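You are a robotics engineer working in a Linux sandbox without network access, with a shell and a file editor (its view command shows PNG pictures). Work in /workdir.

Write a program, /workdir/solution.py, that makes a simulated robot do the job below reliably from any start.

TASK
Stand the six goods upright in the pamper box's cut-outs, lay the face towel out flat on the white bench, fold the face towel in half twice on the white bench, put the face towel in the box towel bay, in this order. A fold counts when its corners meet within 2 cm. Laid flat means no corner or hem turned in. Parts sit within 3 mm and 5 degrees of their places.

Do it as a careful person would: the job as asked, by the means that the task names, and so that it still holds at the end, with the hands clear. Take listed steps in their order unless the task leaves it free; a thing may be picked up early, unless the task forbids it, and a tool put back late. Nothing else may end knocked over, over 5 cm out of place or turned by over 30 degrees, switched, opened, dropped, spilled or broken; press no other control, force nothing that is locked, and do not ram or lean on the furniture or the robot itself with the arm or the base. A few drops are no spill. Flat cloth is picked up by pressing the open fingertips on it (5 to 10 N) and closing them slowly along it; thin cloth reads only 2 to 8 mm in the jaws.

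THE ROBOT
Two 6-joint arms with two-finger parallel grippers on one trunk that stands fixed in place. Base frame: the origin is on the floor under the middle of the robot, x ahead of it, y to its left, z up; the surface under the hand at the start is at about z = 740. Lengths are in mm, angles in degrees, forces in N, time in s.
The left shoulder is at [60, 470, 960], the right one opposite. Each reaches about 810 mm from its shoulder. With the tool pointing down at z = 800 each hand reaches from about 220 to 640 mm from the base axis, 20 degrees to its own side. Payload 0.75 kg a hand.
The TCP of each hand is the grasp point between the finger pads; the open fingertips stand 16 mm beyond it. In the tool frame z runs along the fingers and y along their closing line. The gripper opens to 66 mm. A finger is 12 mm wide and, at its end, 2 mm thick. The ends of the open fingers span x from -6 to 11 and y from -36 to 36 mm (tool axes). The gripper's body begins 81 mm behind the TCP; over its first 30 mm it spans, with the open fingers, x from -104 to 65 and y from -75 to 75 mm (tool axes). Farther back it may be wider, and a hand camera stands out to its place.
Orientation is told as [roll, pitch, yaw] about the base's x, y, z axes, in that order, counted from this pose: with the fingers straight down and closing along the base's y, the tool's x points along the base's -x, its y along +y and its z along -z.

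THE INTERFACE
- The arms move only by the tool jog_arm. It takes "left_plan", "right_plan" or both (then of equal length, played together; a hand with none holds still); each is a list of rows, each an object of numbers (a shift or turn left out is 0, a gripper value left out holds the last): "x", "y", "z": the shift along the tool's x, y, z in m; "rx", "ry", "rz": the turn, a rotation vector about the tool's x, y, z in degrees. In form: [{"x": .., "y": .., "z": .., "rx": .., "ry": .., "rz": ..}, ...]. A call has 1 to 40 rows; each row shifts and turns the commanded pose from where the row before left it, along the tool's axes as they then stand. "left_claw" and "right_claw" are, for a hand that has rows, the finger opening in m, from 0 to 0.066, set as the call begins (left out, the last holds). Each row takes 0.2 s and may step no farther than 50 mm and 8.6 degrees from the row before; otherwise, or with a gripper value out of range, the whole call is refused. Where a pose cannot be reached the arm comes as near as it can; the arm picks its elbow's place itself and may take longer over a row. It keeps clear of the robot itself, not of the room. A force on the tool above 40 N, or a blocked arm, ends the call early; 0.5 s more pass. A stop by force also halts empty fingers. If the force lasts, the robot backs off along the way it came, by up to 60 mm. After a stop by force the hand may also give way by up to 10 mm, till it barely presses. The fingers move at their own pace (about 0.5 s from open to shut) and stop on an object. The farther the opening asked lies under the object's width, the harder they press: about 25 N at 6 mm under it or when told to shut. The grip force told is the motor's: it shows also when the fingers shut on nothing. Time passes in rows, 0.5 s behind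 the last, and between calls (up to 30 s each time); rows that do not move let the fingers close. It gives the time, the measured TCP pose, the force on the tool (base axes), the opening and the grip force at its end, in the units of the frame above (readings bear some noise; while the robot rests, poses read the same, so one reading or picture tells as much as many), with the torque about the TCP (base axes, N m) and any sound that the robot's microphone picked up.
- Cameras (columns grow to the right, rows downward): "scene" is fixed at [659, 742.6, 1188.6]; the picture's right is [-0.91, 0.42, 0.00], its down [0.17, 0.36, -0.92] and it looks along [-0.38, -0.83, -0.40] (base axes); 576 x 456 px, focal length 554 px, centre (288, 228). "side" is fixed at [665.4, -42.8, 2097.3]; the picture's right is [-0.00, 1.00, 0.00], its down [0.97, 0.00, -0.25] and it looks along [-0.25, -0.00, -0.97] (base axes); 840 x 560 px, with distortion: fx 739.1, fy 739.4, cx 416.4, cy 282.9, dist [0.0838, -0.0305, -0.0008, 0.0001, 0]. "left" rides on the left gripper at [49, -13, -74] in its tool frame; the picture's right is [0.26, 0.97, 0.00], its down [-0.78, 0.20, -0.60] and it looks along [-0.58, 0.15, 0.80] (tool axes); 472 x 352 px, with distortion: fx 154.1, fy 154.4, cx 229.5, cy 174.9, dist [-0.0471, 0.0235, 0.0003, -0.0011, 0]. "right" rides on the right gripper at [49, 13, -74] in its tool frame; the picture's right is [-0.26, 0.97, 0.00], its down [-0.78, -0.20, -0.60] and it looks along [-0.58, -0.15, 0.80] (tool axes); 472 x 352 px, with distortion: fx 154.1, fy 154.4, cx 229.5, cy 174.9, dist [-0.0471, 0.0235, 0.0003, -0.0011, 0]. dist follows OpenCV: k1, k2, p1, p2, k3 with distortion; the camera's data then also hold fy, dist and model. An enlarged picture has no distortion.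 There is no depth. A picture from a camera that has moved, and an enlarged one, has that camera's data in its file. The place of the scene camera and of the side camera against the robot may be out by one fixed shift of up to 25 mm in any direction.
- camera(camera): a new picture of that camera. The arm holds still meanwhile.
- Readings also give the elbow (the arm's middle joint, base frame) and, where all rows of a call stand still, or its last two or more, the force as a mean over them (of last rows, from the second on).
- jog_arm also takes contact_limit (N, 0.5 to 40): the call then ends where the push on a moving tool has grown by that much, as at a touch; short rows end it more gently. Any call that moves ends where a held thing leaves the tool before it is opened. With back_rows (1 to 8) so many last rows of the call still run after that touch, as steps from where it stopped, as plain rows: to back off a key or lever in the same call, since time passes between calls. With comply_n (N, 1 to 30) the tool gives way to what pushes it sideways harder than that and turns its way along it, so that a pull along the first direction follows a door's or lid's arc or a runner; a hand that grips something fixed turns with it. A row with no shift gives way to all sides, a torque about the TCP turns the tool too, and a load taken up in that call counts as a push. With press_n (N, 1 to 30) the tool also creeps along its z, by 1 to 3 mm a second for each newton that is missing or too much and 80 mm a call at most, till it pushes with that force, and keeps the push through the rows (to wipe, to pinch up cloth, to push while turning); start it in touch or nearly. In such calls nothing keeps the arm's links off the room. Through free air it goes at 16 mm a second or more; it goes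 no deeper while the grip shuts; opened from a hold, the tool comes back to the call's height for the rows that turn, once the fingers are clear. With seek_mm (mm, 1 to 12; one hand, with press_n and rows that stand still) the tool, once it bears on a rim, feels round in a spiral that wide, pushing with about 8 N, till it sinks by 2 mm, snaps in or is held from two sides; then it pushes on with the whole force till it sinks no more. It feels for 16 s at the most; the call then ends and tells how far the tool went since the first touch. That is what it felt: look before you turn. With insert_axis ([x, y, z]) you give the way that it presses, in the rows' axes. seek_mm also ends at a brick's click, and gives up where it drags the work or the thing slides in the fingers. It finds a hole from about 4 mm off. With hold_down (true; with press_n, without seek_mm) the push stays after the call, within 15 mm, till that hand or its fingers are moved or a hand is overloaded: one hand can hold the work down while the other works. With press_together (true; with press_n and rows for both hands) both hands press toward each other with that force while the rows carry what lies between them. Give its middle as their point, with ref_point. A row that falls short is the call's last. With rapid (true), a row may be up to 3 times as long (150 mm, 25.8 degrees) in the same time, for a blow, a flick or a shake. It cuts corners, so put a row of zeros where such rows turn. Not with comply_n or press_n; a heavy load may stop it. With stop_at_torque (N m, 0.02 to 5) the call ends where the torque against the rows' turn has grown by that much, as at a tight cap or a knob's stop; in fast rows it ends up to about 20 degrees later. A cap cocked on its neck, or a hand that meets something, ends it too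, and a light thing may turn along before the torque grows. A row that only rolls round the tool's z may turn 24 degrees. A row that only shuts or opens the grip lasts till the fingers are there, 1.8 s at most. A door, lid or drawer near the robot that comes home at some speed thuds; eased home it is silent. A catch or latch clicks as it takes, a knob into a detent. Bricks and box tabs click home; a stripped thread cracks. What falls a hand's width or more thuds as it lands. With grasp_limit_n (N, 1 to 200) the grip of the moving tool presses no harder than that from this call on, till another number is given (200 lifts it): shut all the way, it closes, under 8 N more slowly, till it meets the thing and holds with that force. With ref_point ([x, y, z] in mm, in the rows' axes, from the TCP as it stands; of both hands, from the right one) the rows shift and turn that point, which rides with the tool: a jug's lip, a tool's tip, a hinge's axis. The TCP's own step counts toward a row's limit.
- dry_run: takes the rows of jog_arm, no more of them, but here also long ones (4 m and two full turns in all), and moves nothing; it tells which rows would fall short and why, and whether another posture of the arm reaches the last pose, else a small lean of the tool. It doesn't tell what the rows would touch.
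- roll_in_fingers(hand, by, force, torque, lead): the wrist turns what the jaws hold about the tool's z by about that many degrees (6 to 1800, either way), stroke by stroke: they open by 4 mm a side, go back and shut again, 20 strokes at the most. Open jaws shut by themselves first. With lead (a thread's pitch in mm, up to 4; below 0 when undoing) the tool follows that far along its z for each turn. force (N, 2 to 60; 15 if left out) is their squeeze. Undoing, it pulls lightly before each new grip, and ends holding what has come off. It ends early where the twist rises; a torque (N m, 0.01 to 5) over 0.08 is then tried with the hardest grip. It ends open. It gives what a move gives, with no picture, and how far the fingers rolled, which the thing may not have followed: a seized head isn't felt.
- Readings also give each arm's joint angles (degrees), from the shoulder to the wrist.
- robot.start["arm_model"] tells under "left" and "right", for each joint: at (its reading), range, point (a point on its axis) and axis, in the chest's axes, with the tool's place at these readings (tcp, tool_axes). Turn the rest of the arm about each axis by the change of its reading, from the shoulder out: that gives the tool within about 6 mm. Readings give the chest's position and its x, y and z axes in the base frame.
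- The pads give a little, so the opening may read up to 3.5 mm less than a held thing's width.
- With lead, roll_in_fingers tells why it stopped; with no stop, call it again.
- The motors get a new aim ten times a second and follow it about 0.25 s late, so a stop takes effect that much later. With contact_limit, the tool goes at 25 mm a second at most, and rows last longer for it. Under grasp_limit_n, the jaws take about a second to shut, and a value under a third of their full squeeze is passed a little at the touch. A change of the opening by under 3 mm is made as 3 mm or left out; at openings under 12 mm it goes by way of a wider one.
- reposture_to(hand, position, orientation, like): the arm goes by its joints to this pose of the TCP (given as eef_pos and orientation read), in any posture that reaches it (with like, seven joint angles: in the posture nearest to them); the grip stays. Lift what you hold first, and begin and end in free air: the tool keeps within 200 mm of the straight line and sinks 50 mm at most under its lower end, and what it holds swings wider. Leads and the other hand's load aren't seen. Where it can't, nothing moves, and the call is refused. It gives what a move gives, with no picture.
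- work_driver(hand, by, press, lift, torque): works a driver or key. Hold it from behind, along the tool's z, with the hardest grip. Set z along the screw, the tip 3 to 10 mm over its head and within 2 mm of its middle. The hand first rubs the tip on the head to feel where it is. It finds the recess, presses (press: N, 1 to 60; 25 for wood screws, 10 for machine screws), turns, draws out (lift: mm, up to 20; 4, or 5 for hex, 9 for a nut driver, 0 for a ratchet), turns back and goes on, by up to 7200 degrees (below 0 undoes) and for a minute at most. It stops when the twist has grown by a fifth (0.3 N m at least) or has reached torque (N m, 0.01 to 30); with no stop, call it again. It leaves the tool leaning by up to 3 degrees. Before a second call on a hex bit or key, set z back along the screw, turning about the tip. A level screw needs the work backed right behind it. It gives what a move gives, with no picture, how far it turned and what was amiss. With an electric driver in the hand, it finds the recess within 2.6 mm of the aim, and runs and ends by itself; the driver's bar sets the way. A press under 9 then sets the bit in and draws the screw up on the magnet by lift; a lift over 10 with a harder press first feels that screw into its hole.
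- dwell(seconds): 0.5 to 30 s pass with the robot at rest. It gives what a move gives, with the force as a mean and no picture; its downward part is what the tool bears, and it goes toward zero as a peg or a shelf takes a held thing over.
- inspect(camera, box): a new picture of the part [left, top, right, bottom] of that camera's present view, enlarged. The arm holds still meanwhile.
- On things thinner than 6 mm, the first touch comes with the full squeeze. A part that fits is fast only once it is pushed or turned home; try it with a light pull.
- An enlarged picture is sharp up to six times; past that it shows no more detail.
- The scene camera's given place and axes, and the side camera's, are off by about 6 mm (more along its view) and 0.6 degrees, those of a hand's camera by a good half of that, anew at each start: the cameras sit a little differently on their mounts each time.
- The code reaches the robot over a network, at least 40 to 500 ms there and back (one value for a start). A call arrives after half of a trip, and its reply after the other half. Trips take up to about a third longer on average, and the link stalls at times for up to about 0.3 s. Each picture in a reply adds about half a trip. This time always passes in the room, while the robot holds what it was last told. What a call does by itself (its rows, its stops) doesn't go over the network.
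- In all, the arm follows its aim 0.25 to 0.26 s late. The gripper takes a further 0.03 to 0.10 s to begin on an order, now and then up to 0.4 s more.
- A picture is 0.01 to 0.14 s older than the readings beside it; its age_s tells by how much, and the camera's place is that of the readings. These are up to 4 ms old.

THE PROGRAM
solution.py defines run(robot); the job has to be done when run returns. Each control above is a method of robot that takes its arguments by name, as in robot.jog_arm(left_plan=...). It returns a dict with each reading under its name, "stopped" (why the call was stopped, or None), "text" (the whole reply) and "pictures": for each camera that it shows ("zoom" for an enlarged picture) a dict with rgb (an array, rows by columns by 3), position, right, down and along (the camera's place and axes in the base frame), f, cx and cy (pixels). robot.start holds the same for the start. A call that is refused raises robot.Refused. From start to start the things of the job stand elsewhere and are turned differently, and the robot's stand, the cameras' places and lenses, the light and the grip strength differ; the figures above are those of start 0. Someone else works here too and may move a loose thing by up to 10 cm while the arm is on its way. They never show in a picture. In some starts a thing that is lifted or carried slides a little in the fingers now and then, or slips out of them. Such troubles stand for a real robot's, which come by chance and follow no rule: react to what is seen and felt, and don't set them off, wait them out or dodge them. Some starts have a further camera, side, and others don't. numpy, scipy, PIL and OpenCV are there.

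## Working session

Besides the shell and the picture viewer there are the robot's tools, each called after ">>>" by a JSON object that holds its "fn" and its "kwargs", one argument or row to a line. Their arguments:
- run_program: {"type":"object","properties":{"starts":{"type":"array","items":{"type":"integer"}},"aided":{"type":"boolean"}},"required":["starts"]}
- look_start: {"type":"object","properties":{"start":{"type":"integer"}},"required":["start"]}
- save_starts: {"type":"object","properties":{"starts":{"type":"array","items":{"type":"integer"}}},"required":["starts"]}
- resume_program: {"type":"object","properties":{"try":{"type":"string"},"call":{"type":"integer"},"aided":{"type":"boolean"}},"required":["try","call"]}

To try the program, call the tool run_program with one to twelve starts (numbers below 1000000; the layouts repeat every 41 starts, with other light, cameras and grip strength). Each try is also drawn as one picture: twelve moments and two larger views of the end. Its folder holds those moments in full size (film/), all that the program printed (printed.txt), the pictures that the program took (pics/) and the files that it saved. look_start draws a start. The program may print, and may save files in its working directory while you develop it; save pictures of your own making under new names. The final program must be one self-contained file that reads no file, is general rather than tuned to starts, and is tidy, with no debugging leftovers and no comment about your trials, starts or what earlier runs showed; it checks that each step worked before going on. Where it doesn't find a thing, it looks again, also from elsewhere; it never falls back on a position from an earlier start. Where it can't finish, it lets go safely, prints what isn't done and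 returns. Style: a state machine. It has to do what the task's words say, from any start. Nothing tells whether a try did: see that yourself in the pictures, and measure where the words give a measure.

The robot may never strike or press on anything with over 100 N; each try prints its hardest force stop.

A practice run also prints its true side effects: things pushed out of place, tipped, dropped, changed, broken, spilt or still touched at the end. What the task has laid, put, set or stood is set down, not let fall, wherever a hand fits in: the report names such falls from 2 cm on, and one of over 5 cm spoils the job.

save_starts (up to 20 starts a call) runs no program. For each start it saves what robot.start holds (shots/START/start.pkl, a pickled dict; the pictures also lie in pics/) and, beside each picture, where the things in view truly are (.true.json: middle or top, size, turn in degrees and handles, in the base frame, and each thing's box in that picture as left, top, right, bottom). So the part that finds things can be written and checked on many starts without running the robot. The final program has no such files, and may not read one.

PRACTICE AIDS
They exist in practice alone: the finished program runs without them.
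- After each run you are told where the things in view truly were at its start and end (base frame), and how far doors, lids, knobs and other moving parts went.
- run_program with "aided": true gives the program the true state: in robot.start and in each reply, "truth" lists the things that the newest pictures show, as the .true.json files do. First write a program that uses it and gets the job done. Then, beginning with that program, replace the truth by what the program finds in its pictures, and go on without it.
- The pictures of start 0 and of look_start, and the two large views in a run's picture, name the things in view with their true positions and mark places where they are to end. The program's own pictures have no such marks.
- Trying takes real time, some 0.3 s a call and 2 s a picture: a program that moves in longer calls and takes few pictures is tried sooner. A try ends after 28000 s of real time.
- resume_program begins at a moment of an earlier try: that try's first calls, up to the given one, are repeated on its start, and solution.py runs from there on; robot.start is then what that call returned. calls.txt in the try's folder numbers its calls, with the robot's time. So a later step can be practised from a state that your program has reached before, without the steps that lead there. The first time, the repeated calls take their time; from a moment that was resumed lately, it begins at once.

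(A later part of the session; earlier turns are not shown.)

```bash
cd /workdir; python3 -c "
import pickle,json,glob,os
for i in range(40):
    s=pickle.load(open(f'shots/{i}/start.pkl','rb'))
    T={}
    for f in glob.glob(f'shots/{i}/pics/*.true.json'):
        for t in json.load(open(f))['things']: T[t['name']]=t
    print(i, list(s['pictures']), 'scene',s['pictures']['scene']['position'], 'side', s['pictures'].get('side',{}).get('position'))
    print('    ', ' | '.join(f\"{n.split()[-1]} {[int(x) for x in t.get('centre',t.get('top'))]} {[int(x) for x in t.get('size',[])]} {t.get('yaw','')}\" for n,t in sorted(T.items())))
"
```

```text
0 ['scene', 'right', 'left', 'side'] scene [ 659.   742.6 1188.6] side [ 665.4  -42.8 2097.3]
     bottle [565, -235, 781] [32, 32, 82] -40.0 | candle [472, -354, 764] [51, 44, 48] -112.0 | bay [423, -28, 744] [192, 192] -107.0 | tin [278, -389, 761] [50, 50, 42] 138.0 | towel [387, 321, 762] []  | soap [629, -286, 764] [58, 24, 48] -65.0 | balm [310, -234, 773] [19, 19, 66] -150.0 | box [485, -47, 760] [200, 330, 40] -107.0 | tube [389, -354, 784] [28, 28, 88] 130.0 | bench [540, 60, 740] [1380, 680] -90.0
1 ['scene', 'right', 'left', 'side'] scene [ 510.8  780.9 1223.6] side [ 667.3 -213.2 1753.7]
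     bottle [427, -366, 781] [32, 32, 82] 134.0 | candle [350, -384, 764] [51, 44, 48] -1.0 | bay [561, -36, 744] [192, 192] 88.0 | tin [429, -216, 761] [50, 50, 42] -10.0 | towel [343, 310, 763] []  | soap [297, -451, 764] [58, 24, 48] 34.0 | balm [482, -333, 773] [19, 19, 66] -92.0 | box [496, -34, 760] [200, 330, 40] 88.0 | tube [363, -457, 784] [28, 28, 88] 22.0 | bench [490, 60, 740] [1380, 680] -90.0
2 ['scene', 'right', 'left', 'side'] scene [ 732.1  765.6 1162.5] side [ 557.    -2.2 1812.5]
     bottle [627, -454, 781] [32, 32, 82] 71.0 | candle [568, -301, 764] [51, 44, 48] -146.0 | bay [533, 4, 744] [192, 192] 116.0 | tin [449, -434, 761] [50, 50, 42] -147.0 | towel [445, 340, 761] []  | soap [290, -363, 764] [58, 24, 48] 94.0 | balm [463, -349, 773] [19, 19, 66] -134.0 | box [475, -24, 760] [200, 330, 40] 116.0 | tube [488, -232, 784] [28, 28, 88] 48.0 | bench [590, 60, 740] [1380, 680] -90.0
3 ['scene', 'right', 'left', 'side'] scene [ 222.2 1178.9 1293.2] side [ 578.4  -27.  1772.1]
     bottle [224, -201, 781] [32, 32, 82] -115.0 | candle [440, -128, 764] [51, 44, 48] -145.0 | bay [325, 43, 744] [192, 192] -87.0 | tin [328, -310, 761] [50, 50, 42] 94.0 | towel [428, 300, 762] []  | soap [321, -171, 764] [58, 24, 48] -149.0 | balm [518, -394, 773] [19, 19, 66] 40.0 | box [390, 47, 760] [200, 330, 40] -87.0 | tube [595, -292, 784] [28, 28, 88] -28.0 | bench [540, 110, 740] [1380, 680] -90.0
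4 ['scene', 'right', 'left', 'side'] scene [ 526.2 1035.4 1294.9] side [ 717.3    3.3 1725.6]
     bottle [322, -346, 781] [32, 32, 82] 32.0 | candle [435, -405, 764] [51, 44, 48] -100.0 | bay [385, -100, 744] [192, 192] -83.0 | tin [658, -370, 761] [50, 50, 42] 170.0 | towel [442, 225, 764] []  | soap [407, -486, 764] [58, 24, 48] -143.0 | balm [232, -186, 773] [19, 19, 66] 138.0 | box [449, -92, 760] [200, 330, 40] -83.0 | tube [445, -289, 784] [28, 28, 88] 47.0 | bench [540, -40, 740] [1380, 680] -90.0
5 ['scene', 'right', 'left', 'side'] scene [ 473.7  753.7 1214.4] side [ 681.5 -298.7 2048.4]
     bottle [658, -205, 781] [32, 32, 82] -142.0 | candle [376, -356, 764] [51, 44, 48] -78.0 | bay [400, -4, 744] [192, 192] -87.0 | tin [355, -163, 761] [50, 50, 42] -119.0 | towel [394, 273, 763] []  | soap [393, -423, 764] [58, 24, 48] -166.0 | balm [507, -383, 773] [19, 19, 66] 5.0 | box [464, -1, 760] [200, 330, 40] -87.0 | tube [324, -238, 784] [28, 28, 88] -110.0 | bench [590, 60, 740] [1380, 680] -90.0
6 ['scene', 'right', 'left', 'side'] scene [ 429.9  784.4 1199. ] side [ 228.7   57.  1767.7]
     bottle [486, -248, 781] [32, 32, 82] 152.0 | candle [263, -267, 764] [51, 44, 48] 131.0 | bay [376, -31, 744] [192, 192] -90.0 | tin [236, -372, 761] [50, 50, 42] 174.0 | towel [361, 272, 761] []  | soap [345, -367, 764] [58, 24, 48] 57.0 | balm [420, -190, 773] [19, 19, 66] 8.0 | box [441, -31, 760] [200, 330, 40] -90.0 | tube [406, -265, 784] [28, 28, 88] -62.0 | bench [490, 60, 740] [1380, 680] -90.0
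7 ['scene', 'right', 'left', 'side'] scene [ 678.7  797.3 1122.9] side [ 700.1  -89.9 1712.2]
     bottle [555, -184, 781] [32, 32, 82] -11.0 | candle [319, -181, 764] [51, 44, 48] -158.0 | bay [459, 27, 744] [192, 192] -91.0 | tin [282, -311, 761] [50, 50, 42] 24.0 | towel [475, 332, 764] []  | soap [475, -296, 764] [58, 24, 48] -141.0 | balm [449, -230, 773] [19, 19, 66] 69.0 | box [524, 26, 760] [200, 330, 40] -91.0 | tube [398, -296, 784] [28, 28, 88] 38.0 | bench [590, 60, 740] [1380, 680] -90.0
8 ['scene', 'right', 'left', 'side'] scene [ 232.2  724.1 1190. ] side [ 567.1 -269.3 1735.7]
     bottle [475, -325, 781] [32, 32, 82] -140.0 | candle [560, -409, 764] [51, 44, 48] 61.0 | bay [410, -87, 744] [192, 192] -82.0 | tin [377, -262, 761] [50, 50, 42] -143.0 | towel [373, 201, 763] []  | soap [663, -289, 764] [58, 24, 48] 147.0 | balm [486, -422, 773] [19, 19, 66] 49.0 | box [474, -78, 760] [200, 330, 40] -82.0 | tube [286, -436, 784] [28, 28, 88] -45.0 | bench [540, 10, 740] [1380, 680] -90.0
9 ['scene', 'right', 'left', 'side'] scene [ 618.6  778.6 1168.7] side [ 712.8  -78.8 1882.4]
     bottle [622, -323, 781] [32, 32, 82] 35.0 | candle [319, -296, 764] [51, 44, 48] 80.0 | bay [505, -95, 744] [192, 192] -74.0 | tin [659, -438, 761] [50, 50, 42] 35.0 | towel [428, 235, 763] []  | soap [402, -371, 764] [58, 24, 48] 42.0 | balm [492, -343, 773] [19, 19, 66] -58.0 | box [568, -77, 760] [200, 330, 40] -74.0 | tube [516, -260, 784] [28, 28, 88] 59.0 | bench [590, 10, 740] [1380, 680] -90.0
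10 ['scene', 'right', 'left', 'side'] scene [ 135.8  821.2 1204.3] side [ 603.4  139.8 1755.5]
     bottle [584, -167, 781] [32, 32, 82] 57.0 | candle [403, -284, 764] [51, 44, 48] -17.0 | bay [545, 11, 744] [192, 192] 82.0 | tin [478, -181, 761] [50, 50, 42] -3.0 | towel [334, 350, 763] []  | soap [294, -252, 764] [58, 24, 48] 32.0 | balm [229, -290, 773] [19, 19, 66] -151.0 | box [480, 20, 760] [200, 330, 40] 82.0 | tube [583, -337, 784] [28, 28, 88] -112.0 | bench [490, 110, 740] [1380, 680] -90.0
11 ['scene', 'right', 'left', 'side'] scene [ 370.6 1163.  1320.7] side [ 534.6 -431.3 2022.5]
     bottle [524, -251, 781] [32, 32, 82] -112.0 | candle [358, -344, 764] [51, 44, 48] -79.0 | bay [402, 27, 744] [192, 192] -115.0 | tin [316, -214, 761] [50, 50, 42] 158.0 | towel [377, 277, 762] []  | soap [488, -342, 764] [58, 24, 48] 23.0 | balm [501, -191, 773] [19, 19, 66] 89.0 | box [461, -1, 760] [200, 330, 40] -115.0 | tube [240, -264, 784] [28, 28, 88] 108.0 | bench [540, 110, 740] [1380, 680] -90.0
12 ['scene', 'right', 'left', 'side'] scene [ 323.5  752.2 1225.5] side [ 474.1  106.  1783.2]
     bottle [611, -296, 781] [32, 32, 82] 73.0 | candle [460, -342, 764] [51, 44, 48] -115.0 | bay [648, -94, 744] [192, 192] 71.0 | tin [539, -340, 761] [50, 50, 42] 76.0 | towel [426, 229, 762] []  | soap [245, -323, 764] [58, 24, 48] 73.0 | balm [577, -432, 773] [19, 19, 66] -151.0 | box [587, -73, 760] [200, 330, 40] 71.0 | tube [307, -195, 784] [28, 28, 88] -129.0 | bench [540, 10, 740] [1380, 680] -90.0
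13 ['scene', 'right', 'left', 'side'] scene [ 660.4  782.5 1162.1] side [ 520.4  -78.  1743.3]
     bottle [363, -351, 781] [32, 32, 82] 132.0 | candle [416, -214, 764] [51, 44, 48] -9.0 | bay [596, 62, 744] [192, 192] 85.0 | tin [316, -111, 761] [50, 50, 42] -117.0 | towel [411, 322, 761] []  | soap [274, -308, 764] [58, 24, 48] -120.0 | balm [506, -162, 773] [19, 19, 66] 18.0 | box [531, 68, 760] [200, 330, 40] 85.0 | tube [539, -88, 784] [28, 28, 88] 143.0 | bench [540, 110, 740] [1380, 680] -90.0
14 ['scene', 'right', 'left', 'side'] scene [ 291.8  797.8 1189.3] side [ 601.  -154.1 2089.1]
     bottle [445, -199, 781] [32, 32, 82] 82.0 | candle [305, -385, 764] [51, 44, 48] -86.0 | bay [400, 5, 744] [192, 192] -90.0 | tin [258, -147, 761] [50, 50, 42] 37.0 | towel [449, 322, 763] []  | soap [356, -263, 764] [58, 24, 48] -150.0 | balm [485, -398, 773] [19, 19, 66] -29.0 | box [465, 6, 760] [200, 330, 40] -90.0 | tube [604, -302, 784] [28, 28, 88] 94.0 | bench [540, 60, 740] [1380, 680] -90.0
15 ['scene', 'right', 'left', 'side'] scene [ 567.9 1036.7 1360. ] side [ 758.5  -73.  1714.6]
     bottle [612, -216, 781] [32, 32, 82] -138.0 | candle [318, -467, 764] [51, 44, 48] -52.0 | bay [550, -60, 744] [192, 192] 94.0 | tin [375, -364, 761] [50, 50, 42] 154.0 | towel [411, 222, 761] []  | soap [393, -227, 764] [58, 24, 48] -174.0 | balm [402, -435, 773] [19, 19, 66] 76.0 | box [485, -65, 760] [200, 330, 40] 94.0 | tube [669, -268, 784] [28, 28, 88] 95.0 | bench [540, 10, 740] [1380, 680] -90.0
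16 ['scene', 'right', 'left', 'side'] scene [ 294.  1152.4 1317.1] side [ 374.   200.4 1735.7]
     bottle [609, -244, 781] [32, 32, 82] -159.0 | candle [426, -222, 764] [51, 44, 48] -1.0 | bay [328, -32, 744] [192, 192] -79.0 | tin [322, -212, 761] [50, 50, 42] -162.0 | towel [457, 271, 762] []  | soap [376, -305, 764] [58, 24, 48] 145.0 | balm [471, -328, 773] [19, 19, 66] -47.0 | box [392, -20, 760] [200, 330, 40] -79.0 | tube [635, -113, 784] [28, 28, 88] 32.0 | bench [540, 110, 740] [1380, 680] -90.0
17 ['scene', 'right', 'left', 'side'] scene [ 615.3  639.4 1221.7] side [ 704.2 -300.7 1760.9]
     bottle [673, -386, 781] [32, 32, 82] -13.0 | candle [322, -499, 764] [51, 44, 48] 38.0 | bay [347, -162, 744] [192, 192] -94.0 | tin [393, -383, 761] [50, 50, 42] 75.0 | towel [347, 134, 762] []  | soap [265, -409, 764] [58, 24, 48] 160.0 | balm [452, -583, 773] [19, 19, 66] 175.0 | box [412, -167, 760] [200, 330, 40] -94.0 | tube [402, -495, 784] [28, 28, 88] -47.0 | bench [540, -90, 740] [1380, 680] -90.0
18 ['scene', 'right', 'left', 'side'] scene [ 392.3  827.2 1208.3] side [ 599.1  275.7 1718.8]
     bottle [264, -63, 781] [32, 32, 82] 12.0 | candle [384, -259, 764] [51, 44, 48] -17.0 | bay [446, 42, 744] [192, 192] -113.0 | tin [512, -351, 761] [50, 50, 42] -19.0 | towel [434, 374, 763] []  | soap [256, -270, 764] [58, 24, 48] 0.0 | balm [420, -172, 773] [19, 19, 66] 111.0 | box [506, 17, 760] [200, 330, 40] -113.0 | tube [646, -210, 784] [28, 28, 88] -23.0 | bench [540, 110, 740] [1380, 680] -90.0
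19 ['scene', 'right', 'left', 'side'] scene [ 165.7  739.8 1094.2] side [ 458.6   55.7 2128.7]
     bottle [269, -351, 781] [32, 32, 82] -84.0 | candle [467, -352, 764] [51, 44, 48] 6.0 | bay [340, -114, 744] [192, 192] -99.0 | tin [357, -453, 761] [50, 50, 42] 172.0 | towel [399, 238, 761] []  | soap [362, -375, 764] [58, 24, 48] -144.0 | balm [682, -197, 773] [19, 19, 66] 157.0 | box [404, -124, 760] [200, 330, 40] -99.0 | tube [251, -408, 784] [28, 28, 88] 5.0 | bench [540, 10, 740] [1380, 680] -90.0
20 ['scene', 'right', 'left', 'side'] scene [ 245.7  770.8 1081.6] side [ 378.1   56.5 2151.4]
     bottle [359, -255, 781] [32, 32, 82] 133.0 | candle [504, -501, 764] [51, 44, 48] 175.0 | bay [443, -56, 744] [192, 192] -92.0 | tin [278, -445, 761] [50, 50, 42] -144.0 | towel [395, 289, 761] []  | soap [486, -251, 764] [58, 24, 48] -152.0 | balm [567, -204, 773] [19, 19, 66] -146.0 | box [508, -58, 760] [200, 330, 40] -92.0 | tube [417, -306, 784] [28, 28, 88] -52.0 | bench [540, 10, 740] [1380, 680] -90.0
21 ['scene', 'right', 'left', 'side'] scene [ 422.9  856.5 1116. ] side [ 754.4   69.8 1721.8]
     bottle [589, -288, 781] [32, 32, 82] 126.0 | candle [492, -223, 764] [51, 44, 48] -99.0 | bay [564, 7, 744] [192, 192] 100.0 | tin [384, -390, 761] [50, 50, 42] 107.0 | towel [422, 358, 761] []  | soap [281, -222, 764] [58, 24, 48] -27.0 | balm [345, -205, 773] [19, 19, 66] -42.0 | box [500, -5, 760] [200, 330, 40] 100.0 | tube [432, -273, 784] [28, 28, 88] 164.0 | bench [540, 110, 740] [1380, 680] -90.0
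22 ['scene', 'right', 'left', 'side'] scene [ 579.2  802.7 1043.5] side [ 651.3 -165.9 1722. ]
     bottle [527, -399, 781] [32, 32, 82] 43.0 | candle [629, -246, 764] [51, 44, 48] -116.0 | bay [577, -35, 744] [192, 192] 81.0 | tin [316, -275, 761] [50, 50, 42] -80.0 | towel [461, 272, 761] []  | soap [422, -282, 764] [58, 24, 48] 127.0 | balm [486, -305, 773] [19, 19, 66] 112.0 | box [513, -24, 760] [200, 330, 40] 81.0 | tube [282, -372, 784] [28, 28, 88] 158.0 | bench [590, 60, 740] [1380, 680] -90.0
23 ['scene', 'right', 'left', 'side'] scene [ 701.8  729.9 1154. ] side [ 338.7 -205.4 2083.6]
     bottle [242, -229, 781] [32, 32, 82] 170.0 | candle [501, -243, 764] [51, 44, 48] -37.0 | bay [414, -51, 744] [192, 192] -67.0 | tin [330, -277, 761] [50, 50, 42] -105.0 | towel [341, 306, 763] []  | soap [436, -328, 764] [58, 24, 48] 8.0 | balm [411, -228, 773] [19, 19, 66] -31.0 | box [473, -26, 760] [200, 330, 40] -67.0 | tube [344, -353, 784] [28, 28, 88] -29.0 | bench [490, 60, 740] [1380, 680] -90.0
24 ['scene', 'right', 'left', 'side'] scene [ 454.9  834.  1128.2] side [ 523.1 -182.5 1774. ]
     bottle [247, -323, 781] [32, 32, 82] 121.0 | candle [585, -216, 764] [51, 44, 48] -175.0 | bay [337, 4, 744] [192, 192] -93.0 | tin [426, -271, 761] [50, 50, 42] 11.0 | towel [453, 229, 763] []  | soap [333, -383, 764] [58, 24, 48] 141.0 | balm [689, -335, 773] [19, 19, 66] 136.0 | box [402, 0, 760] [200, 330, 40] -93.0 | tube [531, -277, 784] [28, 28, 88] -136.0 | bench [540, 60, 740] [1380, 680] -90.0
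25 ['scene', 'right', 'left', 'side'] scene [ 298.2  876.1 1053.6] side [ 281.1    7.3 2082.5]
     bottle [533, -153, 781] [32, 32, 82] 42.0 | candle [614, -152, 764] [51, 44, 48] 46.0 | bay [491, 59, 744] [192, 192] 99.0 | tin [335, -187, 761] [50, 50, 42] 145.0 | towel [361, 322, 761] []  | soap [287, -262, 764] [58, 24, 48] -14.0 | balm [526, -249, 773] [19, 19, 66] 165.0 | box [427, 49, 760] [200, 330, 40] 99.0 | tube [243, -110, 784] [28, 28, 88] 160.0 | bench [490, 110, 740] [1380, 680] -90.0
26 ['scene', 'right', 'left', 'side'] scene [ 521.   877.8 1134.6] side [ 522.4  -78.3 1806.5]
     bottle [350, -369, 781] [32, 32, 82] 120.0 | candle [550, -214, 764] [51, 44, 48] 38.0 | bay [347, -10, 744] [192, 192] -81.0 | tin [252, -246, 761] [50, 50, 42] 35.0 | towel [454, 321, 762] []  | soap [542, -378, 764] [58, 24, 48] 157.0 | balm [642, -233, 773] [19, 19, 66] 17.0 | box [411, 0, 760] [200, 330, 40] -81.0 | tube [423, -254, 784] [28, 28, 88] 145.0 | bench [540, 110, 740] [1380, 680] -90.0
27 ['scene', 'right', 'left', 'side'] scene [ 388.4  756.  1159.3] side [ 654.4  -79.8 1755.3]
     bottle [259, -315, 781] [32, 32, 82] -10.0 | candle [307, -439, 764] [51, 44, 48] -125.0 | bay [416, -35, 744] [192, 192] -89.0 | tin [465, -270, 761] [50, 50, 42] -81.0 | towel [448, 156, 763] []  | soap [597, -300, 764] [58, 24, 48] 95.0 | balm [694, -122, 773] [19, 19, 66] 3.0 | box [481, -34, 760] [200, 330, 40] -89.0 | tube [553, -365, 784] [28, 28, 88] 84.0 | bench [540, 10, 740] [1380, 680] -90.0
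28 ['scene', 'right', 'left', 'side'] scene [ 648.9  721.4 1224.7] side [ 323.7  179.  1747.9]
     bottle [719, -327, 781] [32, 32, 82] -22.0 | candle [320, -402, 764] [51, 44, 48] -104.0 | bay [328, -88, 744] [192, 192] -77.0 | tin [701, -198, 761] [50, 50, 42] 175.0 | towel [442, 227, 761] []  | soap [252, -316, 764] [58, 24, 48] -145.0 | balm [445, -370, 773] [19, 19, 66] -155.0 | box [392, -74, 760] [200, 330, 40] -77.0 | tube [354, -327, 784] [28, 28, 88] -14.0 | bench [540, 10, 740] [1380, 680] -90.0
29 ['scene', 'right', 'left', 'side'] scene [ 690.3 1098.8 1374.1] side [ 700.    79.1 1689.6]
     bottle [289, -134, 781] [32, 32, 82] -149.0 | candle [530, -189, 764] [51, 44, 48] 90.0 | bay [445, 75, 744] [192, 192] -87.0 | tin [399, -145, 761] [50, 50, 42] 128.0 | towel [447, 375, 762] []  | soap [343, -285, 764] [58, 24, 48] 83.0 | balm [564, -248, 773] [19, 19, 66] -118.0 | box [509, 79, 760] [200, 330, 40] -87.0 | tube [517, -253, 784] [28, 28, 88] -6.0 | bench [540, 110, 740] [1380, 680] -90.0
30 ['scene', 'right', 'left', 'side'] scene [ 373.8  814.8 1044.7] side [ 553.6 -219.4 1729.4]
     bottle [449, -277, 781] [32, 32, 82] 141.0 | candle [487, -368, 764] [51, 44, 48] -77.0 | bay [368, -52, 744] [192, 192] -76.0 | tin [253, -417, 761] [50, 50, 42] 167.0 | towel [452, 207, 761] []  | soap [405, -421, 764] [58, 24, 48] -131.0 | balm [579, -225, 773] [19, 19, 66] -24.0 | box [431, -36, 760] [200, 330, 40] -76.0 | tube [233, -245, 784] [28, 28, 88] -106.0 | bench [540, 60, 740] [1380, 680] -90.0
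31 ['scene', 'right', 'left', 'side'] scene [ 530.5  760.7 1245. ] side [ 782.7 -272.2 2038.4]
     bottle [317, -375, 781] [32, 32, 82] -172.0 | candle [538, -306, 764] [51, 44, 48] -126.0 | bay [475, -23, 744] [192, 192] -106.0 | tin [301, -185, 761] [50, 50, 42] -124.0 | towel [440, 285, 763] []  | soap [523, -392, 764] [58, 24, 48] -104.0 | balm [308, -258, 773] [19, 19, 66] -156.0 | box [538, -41, 760] [200, 330, 40] -106.0 | tube [416, -255, 784] [28, 28, 88] 6.0 | bench [590, 60, 740] [1380, 680] -90.0
32 ['scene', 'right', 'left', 'side'] scene [ 304.1  885.9 1154.1] side [ 501.9 -347.3 1771.6]
     bottle [538, -342, 781] [32, 32, 82] -120.0 | candle [400, -348, 764] [51, 44, 48] 132.0 | bay [330, 23, 744] [192, 192] -91.0 | tin [224, -266, 761] [50, 50, 42] 28.0 | towel [435, 234, 762] []  | soap [390, -162, 764] [58, 24, 48] -81.0 | balm [449, -179, 773] [19, 19, 66] -155.0 | box [395, 22, 760] [200, 330, 40] -91.0 | tube [609, -391, 784] [28, 28, 88] 42.0 | bench [540, 60, 740] [1380, 680] -90.0
33 ['scene', 'right', 'left', 'side'] scene [ 498.3  680.8 1221.2] side [ 593.2   89.3 1758.8]
     bottle [506, -496, 781] [32, 32, 82] -51.0 | candle [255, -496, 764] [51, 44, 48] -158.0 | bay [479, -203, 744] [192, 192] 88.0 | tin [713, -382, 761] [50, 50, 42] 112.0 | towel [417, 146, 765] []  | soap [271, -394, 764] [58, 24, 48] -149.0 | balm [346, -411, 773] [19, 19, 66] -168.0 | box [414, -201, 760] [200, 330, 40] 88.0 | tube [395, -379, 784] [28, 28, 88] 178.0 | bench [540, -90, 740] [1380, 680] -90.0
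34 ['scene', 'right', 'left', 'side'] scene [ 118.3  773.  1082.8] side [ 720.7 -163.  2038.7]
     bottle [598, -193, 781] [32, 32, 82] 139.0 | candle [346, -225, 764] [51, 44, 48] 162.0 | bay [412, 7, 744] [192, 192] -93.0 | tin [235, -242, 761] [50, 50, 42] -33.0 | towel [387, 320, 763] []  | soap [308, -333, 764] [58, 24, 48] 173.0 | balm [560, -298, 773] [19, 19, 66] -56.0 | box [477, 4, 760] [200, 330, 40] -93.0 | tube [311, -423, 784] [28, 28, 88] 51.0 | bench [490, 60, 740] [1380, 680] -90.0
35 ['scene', 'right', 'left', 'side'] scene [ 761.   681.7 1052.9] side [ 712.6  -31.3 1790.2]
     bottle [301, -454, 781] [32, 32, 82] 140.0 | candle [386, -380, 764] [51, 44, 48] -92.0 | bay [626, -95, 744] [192, 192] 72.0 | tin [251, -259, 761] [50, 50, 42] -65.0 | towel [411, 222, 761] []  | soap [311, -383, 764] [58, 24, 48] -104.0 | balm [530, -328, 773] [19, 19, 66] -149.0 | box [564, -75, 760] [200, 330, 40] 72.0 | tube [620, -315, 784] [28, 28, 88] 20.0 | bench [540, 10, 740] [1380, 680] -90.0
36 ['scene', 'right', 'left', 'side'] scene [ 319.7  773.8 1216.5] side [ 423.5  -84.4 1786.7]
     bottle [559, -345, 781] [32, 32, 82] -91.0 | candle [380, -245, 764] [51, 44, 48] 91.0 | bay [513, -20, 744] [192, 192] 110.0 | tin [518, -262, 761] [50, 50, 42] 113.0 | towel [304, 305, 763] []  | soap [340, -314, 764] [58, 24, 48] -179.0 | balm [472, -445, 773] [19, 19, 66] 136.0 | box [452, -42, 760] [200, 330, 40] 110.0 | tube [444, -299, 784] [28, 28, 88] -51.0 | bench [490, 60, 740] [1380, 680] -90.0
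37 ['scene', 'right', 'left', 'side'] scene [ 537.9  680.4 1174.5] side [ 734.    29.8 1677.8]
     bottle [666, -290, 781] [32, 32, 82] 8.0 | candle [575, -342, 764] [51, 44, 48] 62.0 | bay [413, -85, 744] [192, 192] -96.0 | tin [447, -314, 761] [50, 50, 42] -143.0 | towel [404, 182, 763] []  | soap [523, -424, 764] [58, 24, 48] -147.0 | balm [425, -460, 773] [19, 19, 66] -126.0 | box [478, -92, 760] [200, 330, 40] -96.0 | tube [353, -336, 784] [28, 28, 88] 54.0 | bench [590, -40, 740] [1380, 680] -90.0
38 ['scene', 'right', 'left', 'side'] scene [ 585.   737.1 1074.1] side [ 293.7  263.2 1673.6]
     bottle [552, -340, 781] [32, 32, 82] 88.0 | candle [439, -246, 764] [51, 44, 48] -141.0 | bay [561, -41, 744] [192, 192] 103.0 | tin [340, -372, 761] [50, 50, 42] -75.0 | towel [406, 281, 762] []  | soap [357, -271, 764] [58, 24, 48] 48.0 | balm [566, -229, 773] [19, 19, 66] -106.0 | box [497, -56, 760] [200, 330, 40] 103.0 | tube [426, -395, 784] [28, 28, 88] 129.0 | bench [540, 10, 740] [1380, 680] -90.0
39 ['scene', 'right', 'left', 'side'] scene [ 312.  1068.3 1243.5] side [ 495.2 -188.2 1749.6]
     bottle [569, -252, 781] [32, 32, 82] 165.0 | candle [351, -463, 764] [51, 44, 48] -180.0 | bay [618, -105, 744] [192, 192] 83.0 | tin [264, -201, 761] [50, 50, 42] 85.0 | towel [384, 252, 761] []  | soap [483, -365, 764] [58, 24, 48] 110.0 | balm [618, -311, 773] [19, 19, 66] -136.0 | box [554, -98, 760] [200, 330, 40] 83.0 | tube [361, -360, 784] [28, 28, 88] -119.0 | bench [540, 10, 740] [1380, 680] -90.0
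```

```bash
cd /workdir; python3 -c "
import pickle,json,glob,os
import numpy as np, cv2
for i in range(40,60):
    s=pickle.load(open(f'shots/{i}/start.pkl','rb'))
    T={}
    for f in glob.glob(f'shots/{i}/pics/*.true.json'):
        for t in json.load(open(f))['things']: T[t['name']]=t
    print(i, list(s['pictures']), 'scene',s['pictures']['scene']['position'], 'side', s['pictures'].get('side',{}).get('position'), T['pamper box']['centre'],T['face towel']['centre'], s['left_eef_pos'], s['right_eef_pos'])
os.makedirs('dbg',exist_ok=True)
for cam,sz in (('side',(480,320)),('scene',(404,320))):
  for k in range(2):
    ims=[]
    for i in range(k*12,k*12+12):
        s=pickle.load(open(f'shots/{i}/start.pkl','rb'))
        im=cv2.resize(s['pictures'][cam]['rgb'][:,:,::-1],sz,interpolation=cv2.INTER_AREA)
        cv2.putText(im,str(i),(5,20),0,0.7,(0,0,255),2)
        ims.append(im)
    cv2.imwrite(f'dbg/m_{cam}{k}.png',np.vstack([np.hstack(ims[j*4:j*4+4]) for j in range(3)]))
for i in range(60):
    s=pickle.load(open(f'shots/{i}/start.pkl','rb'))
    print(i,[(c,p['rgb'].shape[:2],p['f']) for c,p in s['pictures'].items()])
" | head -50
```

```text
40 ['scene', 'right', 'left', 'side'] scene [ 392.8  778.7 1087.2] side [ 646.7  -11.6 1857. ] [614.0, -152.0, 760.0] [464.0, 266.0, 763.0] [279.5, 72.7, 1068.9] [225.5, -675.9, 978.7]
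41 ['scene', 'right', 'left', 'side'] scene [ 612.4  792.9 1059.2] side [ 518.6  -98.3 1769.5] [485.0, -47.0, 760.0] [387.0, 321.0, 762.0] [336.7, 105.4, 1028.1] [270.1, -102.4, 1068.2]
42 ['scene', 'right', 'left', 'side'] scene [  87.1  742.  1201.3] side [ 541.7 -215.8 1785.1] [496.0, -34.0, 760.0] [343.0, 310.0, 763.0] [276.7, 82.3, 1078.4] [371.3, -189.0, 1011.0]
43 ['scene', 'right', 'left', 'side'] scene [ 398.   841.4 1073.2] side [ 638.3  -64.9 1797.8] [475.0, -24.0, 760.0] [445.0, 340.0, 761.0] [378.4, 177.3, 991.9] [325.5, -135.8, 989.0]
44 ['scene', 'right', 'left', 'side'] scene [ 467.9  841.8 1189.8] side [ 483.8  282.6 1748.5] [390.0, 47.0, 760.0] [428.0, 300.0, 762.0] [355.8, 218.0, 1065.4] [283.0, -55.1, 1075.3]
45 ['scene', 'right', 'left', 'side'] scene [ 675.5  682.7 1134.7] side [ 648.6  -28.2 1751.9] [449.0, -92.0, 760.0] [442.0, 225.0, 764.0] [285.5, 41.5, 1044.3] [364.0, -256.3, 1070.4]
46 ['scene', 'right', 'left', 'side'] scene [ 256.2  755.  1188. ] side [ 525.6  123.6 1738.2] [464.0, -1.0, 760.0] [394.0, 273.0, 763.0] [380.8, 170.4, 980.9] [322.9, -141.6, 1032.3]
47 ['scene', 'right', 'left', 'side'] scene [ 304.6  801.  1181.1] side [ 507.7  -97.8 1743.7] [441.0, -31.0, 760.0] [361.0, 272.0, 761.0] [340.6, 92.6, 1039.2] [318.0, -153.2, 1055.7]
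48 ['scene', 'right', 'left', 'side'] scene [ 159.4 1130.8 1362.9] side [ 608.4  -69.8 2109. ] [524.0, 26.0, 760.0] [475.0, 332.0, 764.0] [322.4, 145.5, 1041.0] [328.3, -129.3, 1029.0]
49 ['scene', 'right', 'left', 'side'] scene [ 765.5  699.4 1070.4] side [ 385.1  137.4 1748.6] [474.0, -78.0, 760.0] [373.0, 201.0, 763.0] [277.7, 79.8, 1051.6] [377.1, -261.3, 1050.8]
50 ['scene', 'right', 'left', 'side'] scene [ 300.6 1130.9 1189.5] side [ 800.8 -189.8 1863.7] [568.0, -77.0, 760.0] [428.0, 235.0, 763.0] [333.2, 116.1, 979.5] [231.1, -673.6, 1066.9]
51 ['scene', 'right', 'left', 'side'] scene [ 240.   830.4 1246.3] side [ 472.6   85.  1784.6] [480.0, 20.0, 760.0] [334.0, 350.0, 763.0] [318.4, 152.3, 1023.8] [271.8, -96.7, 1061.2]
52 ['scene', 'right', 'left', 'side'] scene [ 366.7  856.6 1126.7] side [ 535.7  223.1 2095.8] [461.0, -1.0, 760.0] [377.0, 277.0, 762.0] [387.7, 152.1, 977.5] [387.4, -152.3, 956.8]
53 ['scene', 'right', 'left', 'side'] scene [ 340.7 1081.8 1357.7] side [ 761.4  116.8 1730. ] [587.0, -73.0, 760.0] [426.0, 229.0, 762.0] [338.1, 99.4, 1013.4] [314.0, -161.9, 1078.6]
54 ['scene', 'right', 'left', 'side'] scene [ 639.9  782.3 1183.7] side [ 707.7  -22.  1694.8] [531.0, 67.0, 760.0] [411.0, 322.0, 761.0] [417.4, 297.5, 1057.4] [330.3, -123.6, 1051.7]
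55 ['scene', 'right', 'left', 'side'] scene [ 568.8  794.  1057.8] side [ 384.9 -160.4 1765.7] [465.0, 6.0, 760.0] [449.0, 322.0, 763.0] [363.0, 205.2, 1020.8] [274.8, -87.8, 1079.1]
56 ['scene', 'right', 'left', 'side'] scene [ 748.   659.3 1204.8] side [ 758.7  -30.4 1712.5] [485.0, -65.0, 760.0] [411.0, 222.0, 761.0] [389.4, 149.1, 978.8] [357.1, -216.4, 1057.8]
57 ['scene', 'right', 'left', 'side'] scene [ 210.   824.7 1155.2] side [ 612.   226.9 2059.8] [392.0, -20.0, 760.0] [457.0, 271.0, 762.0] [369.6, 193.3, 992.4] [279.6, -69.9, 1066.2]
58 ['scene', 'right', 'left', 'side'] scene [ 553.1  653.2 1219.5] side [ 637.4 -200.2 2147.2] [412.0, -167.0, 760.0] [347.0, 134.0, 762.0] [350.8, 26.6, 997.3] [399.2, -314.7, 1019.0]
59 ['scene', 'right', 'left', 'side'] scene [ 725.1  814.1 1048.3] side [ 658.9 -121.3 1732.3] [506.0, 17.0, 760.0] [434.0, 374.0, 763.0] [354.5, 220.2, 983.4] [327.4, -130.8, 1031.5]
0 [('scene', (456, 576), 553.7), ('right', (352, 472), 154.1), ('left', (352, 472), 154.1), ('side', (560, 840), 739.1)]
1 [('scene', (456, 576), 558.2), ('right', (352, 472), 154.1), ('left', (352, 472), 154.1), ('side', (560, 840), 730.3)]
2 [('scene', (456, 576), 591.1), ('right', (352, 472), 154.1), ('left', (352, 472), 154.1), ('side', (560, 840), 678.1)]
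3 [('scene', (456, 576), 626.4), ('right', (352, 472), 154.1), ('left', (352, 472), 154.1), ('side', (560, 840), 629.6)]
4 [('scene', (456, 576), 626.4), ('right', (352, 472), 154.1), ('left', (352, 472), 154.1), ('side', (560, 840), 739.1)]
5 [('scene', (456, 576), 561.8), ('right', (352, 472), 154.1), ('left', (352, 472), 154.1), ('side', (560, 840), 714.5)]
6 [('scene', (456, 576), 609.7), ('right', (352, 472), 154.1), ('left', (352, 472), 154.1), ('side', (560, 840), 470.5)]
7 [('scene', (456, 576), 626.4), ('right', (352, 472), 154.1), ('left', (352, 472), 154.1), ('side', (560, 840), 609.6)]
8 [('scene', (456, 576), 562.1), ('right', (352, 472), 154.1), ('left', (352, 472), 154.1), ('side', (560, 840), 464.1)]
9 [('scene', (456, 576), 590.7), ('right', (352, 472), 154.1), ('left', (352, 472), 154.1), ('side', (560, 840), 583.6)]
10 [('scene', (456, 576), 593.0), ('right', (352, 472), 154.1), ('left', (352, 472), 154.1), ('side', (560, 840), 702.5)]
11 [('scene', (456, 576), 626.4), ('right', (352, 472), 154.1), ('left', (352, 472), 154.1), ('side', (560, 840), 643.4)]
12 [('scene', (456, 576), 579.6), ('right', (352, 472), 154.1), ('left', (352, 472), 154.1), ('side', (560, 840), 488.1)]
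13 [('scene', (456, 576), 550.6), ('right', (352, 472), 154.1), ('left', (352, 472), 154.1), ('side', (560, 840), 703.3)]
14 [('scene', (456, 576), 584.7), ('right', (352, 472), 154.1), ('left', (352, 472), 154.1), ('side', (560, 840), 739.1)]
15 [('scene', (456, 576), 626.4), ('right', (352, 472), 154.1), ('left', (352, 472), 154.1), ('side', (560, 840), 679.2)]
16 [('scene', (456, 576), 626.4), ('right', (352, 472), 154.1), ('left', (352, 472), 154.1), ('side', (560, 840), 556.1)]
17 [('scene', (456, 576), 546.5), ('right', (352, 472), 154.1), ('left', (352, 472), 154.1), ('side', (560, 840), 583.2)]
18 [('scene', (456, 576), 569.9), ('right', (352, 472), 154.1), ('left', (352, 472), 154.1), ('side', (560, 840), 618.2)]
19 [('scene', (456, 576), 626.4), ('right', (352, 472), 154.1), ('left', (352, 472), 154.1), ('side', (560, 840), 739.1)]
20 [('scene', (456, 576), 626.4), ('right', (352, 472), 154.1), ('left', (352, 472), 154.1), ('side', (560, 840), 728.4)]
21 [('scene', (456, 576), 625.0), ('right', (352, 472), 154.1), ('left', (352, 472), 154.1), ('side', (560, 840), 733.7)]
22 [('scene', (456, 576), 619.0), ('right', (352, 472), 154.1), ('left', (352, 472), 154.1), ('side', (560, 840), 532.4)]
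23 [('scene', (456, 576), 520.5), ('right', (352, 472), 154.1), ('left', (352, 472), 154.1), ('side', (560, 840), 739.1)]
24 [('scene', (456, 576), 626.4), ('right', (352, 472), 154.1), ('left', (352, 472), 154.1), ('side', (560, 840), 491.4)]
25 [('scene', (456, 576), 626.4), ('right', (352, 472), 154.1), ('left', (352, 472), 154.1), ('side', (560, 840), 739.1)]
26 [('scene', (456, 576), 626.4), ('right', (352, 472), 154.1), ('left', (352, 472), 154.1), ('side', (560, 840), 610.4)]
27 [('scene', (456, 576), 607.1), ('right', (352, 472), 154.1), ('left', (352, 472), 154.1), ('side', (560, 840), 676.1)]
28 [('scene', (456, 576), 521.1), ('right', (352, 472), 154.1), ('left', (352, 472), 154.1), ('side', (560, 840), 571.3)]
29 [('scene', (456, 576), 626.4), ('right', (352, 472), 154.1), ('left', (352, 472), 154.1), ('side', (560, 840), 698.5)]Exception ignored on flushing sys.stdout:
BrokenPipeError: [Errno 32] Broken pipe
```

View /workdir/dbg/m_side0.png

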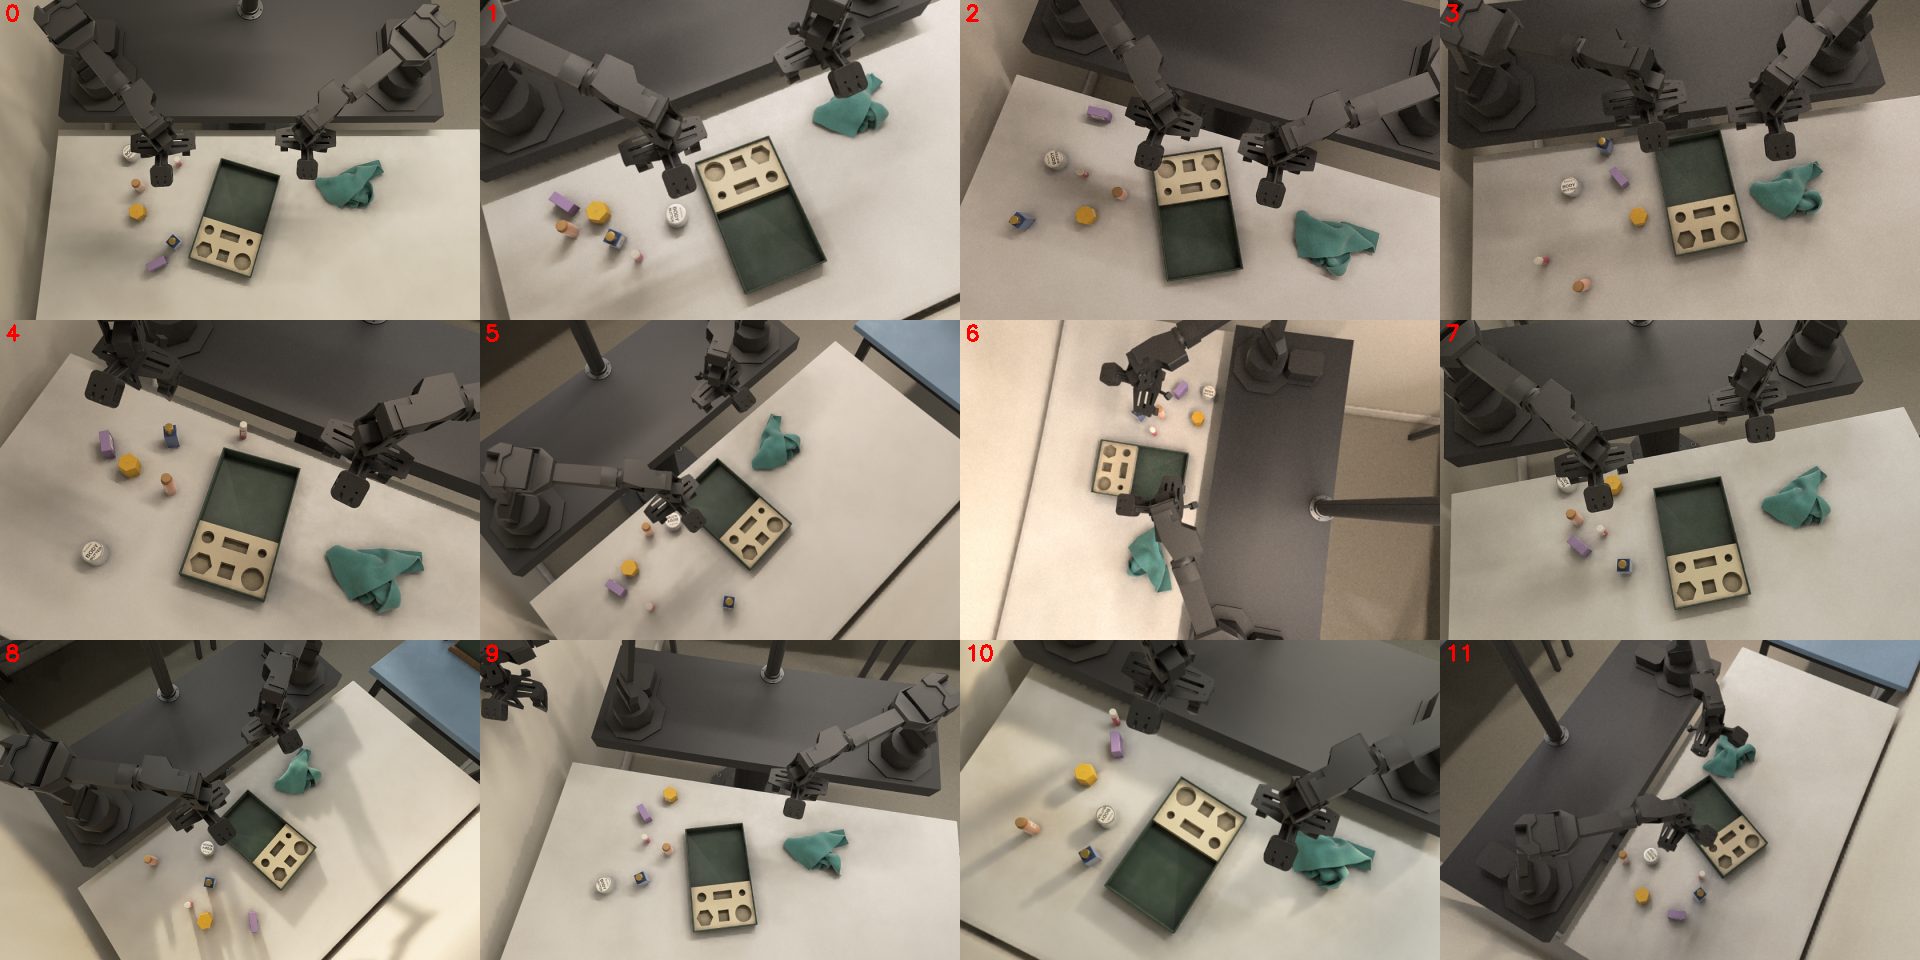

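View /workdir/dbg/m_scene0.png

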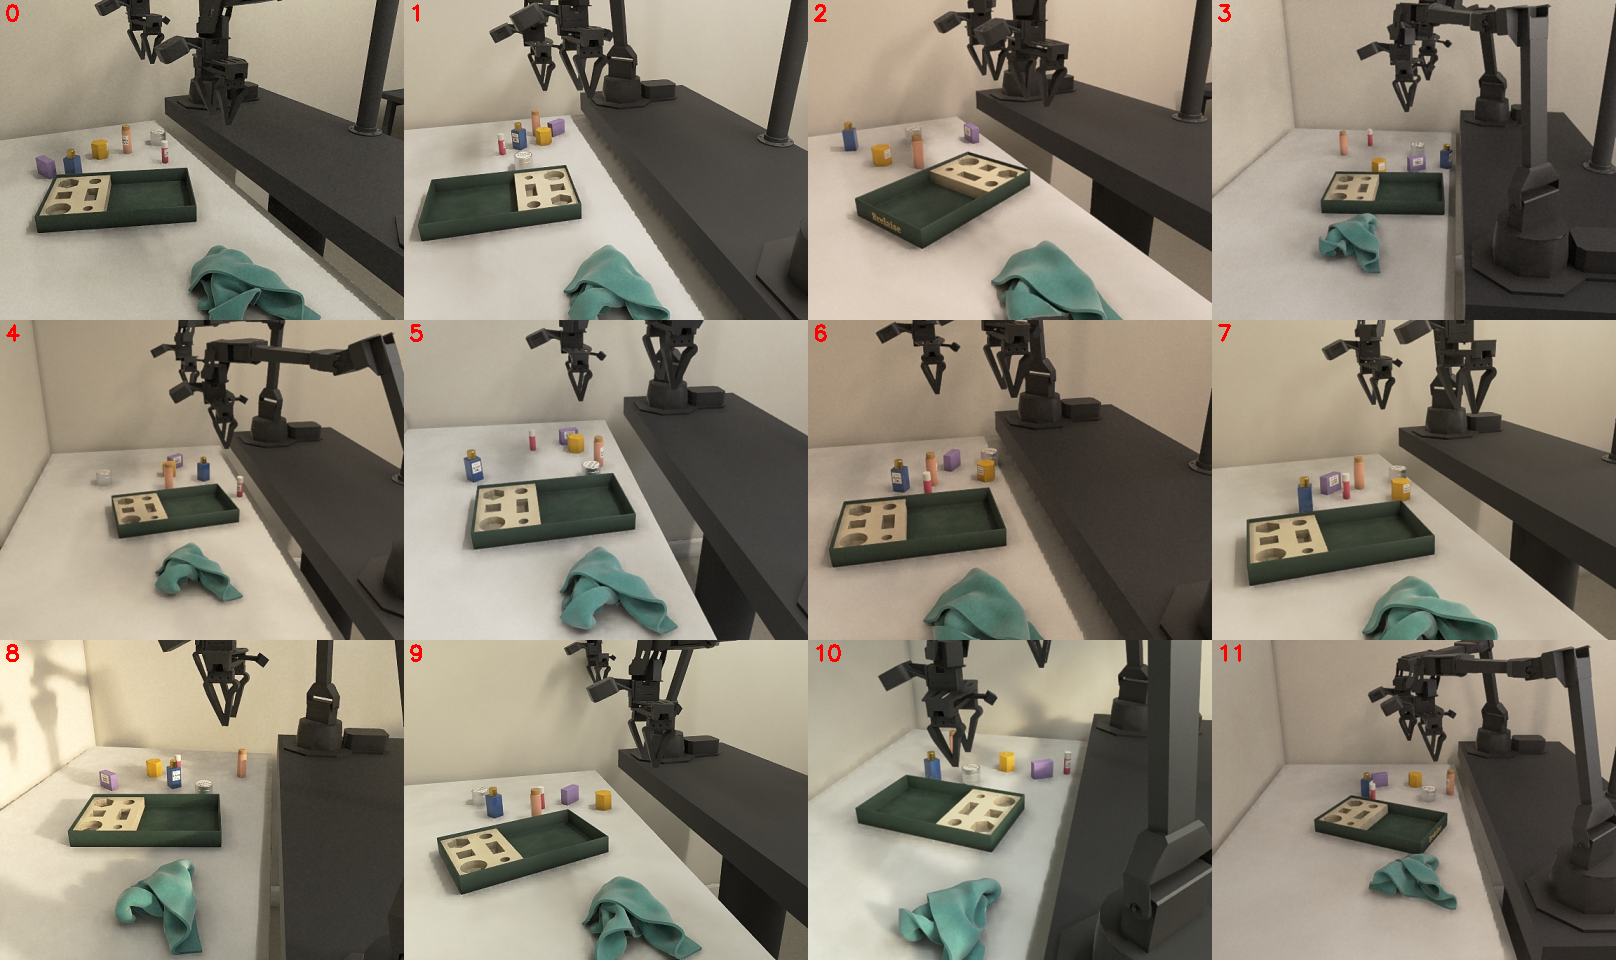

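```bash
cd /workdir; cat > solution.py <<'EOF'
import time, pickle, numpy as np, os, sys
def run(robot):
    print([a for a in dir(robot) if not a.startswith('_')])
    print(os.getcwd(), sys.version)
    print(robot.start.keys())
    print(robot.start.get('truth'))
    t=time.time()
    r=robot.inspect(camera='side', box=[325,380,475,490])
    print(time.time()-t, r['text'], {k:{a:(b if a!='rgb' else b.shape) for a,b in p.items()} for k,p in r['pictures'].items()})
    t=time.time()
    r=robot.inspect(camera='side', box=[200,300,340,490])
    r=robot.inspect(camera='side', box=[540,270,690,380])
    r=robot.inspect(camera='scene', box=[30,160,290,340])
    r=robot.inspect(camera='right', box=[100,40,300,220])
    print(time.time()-t, r['text'], {k:{a:(b if a!='rgb' else b.shape) for a,b in p.items()} for k,p in r['pictures'].items()})
    t=time.time()
    r=robot.jog_arm(left_plan=[{'z':0.02}]*3)
    print(time.time()-t, r['text'], r.keys(), list(r['pictures']))
    print(r.get('truth'))
    t=time.time()
    r=robot.jog_arm(left_plan=[{'z':0.0}]*3, left_claw=0.0)
    print(time.time()-t, r['text'])
    t=time.time()
    r=robot.dry_run(left_plan=[{'x':-0.6}])
    print(time.time()-t, r)
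    t=time.time()
    r=robot.camera(camera='left')
    print(time.time()-t, r['text'])
    t=time.time()
    r=robot.dwell(seconds=1)
    print(time.time()-t, r['text'])
EOF
```

```text
(no output)
```

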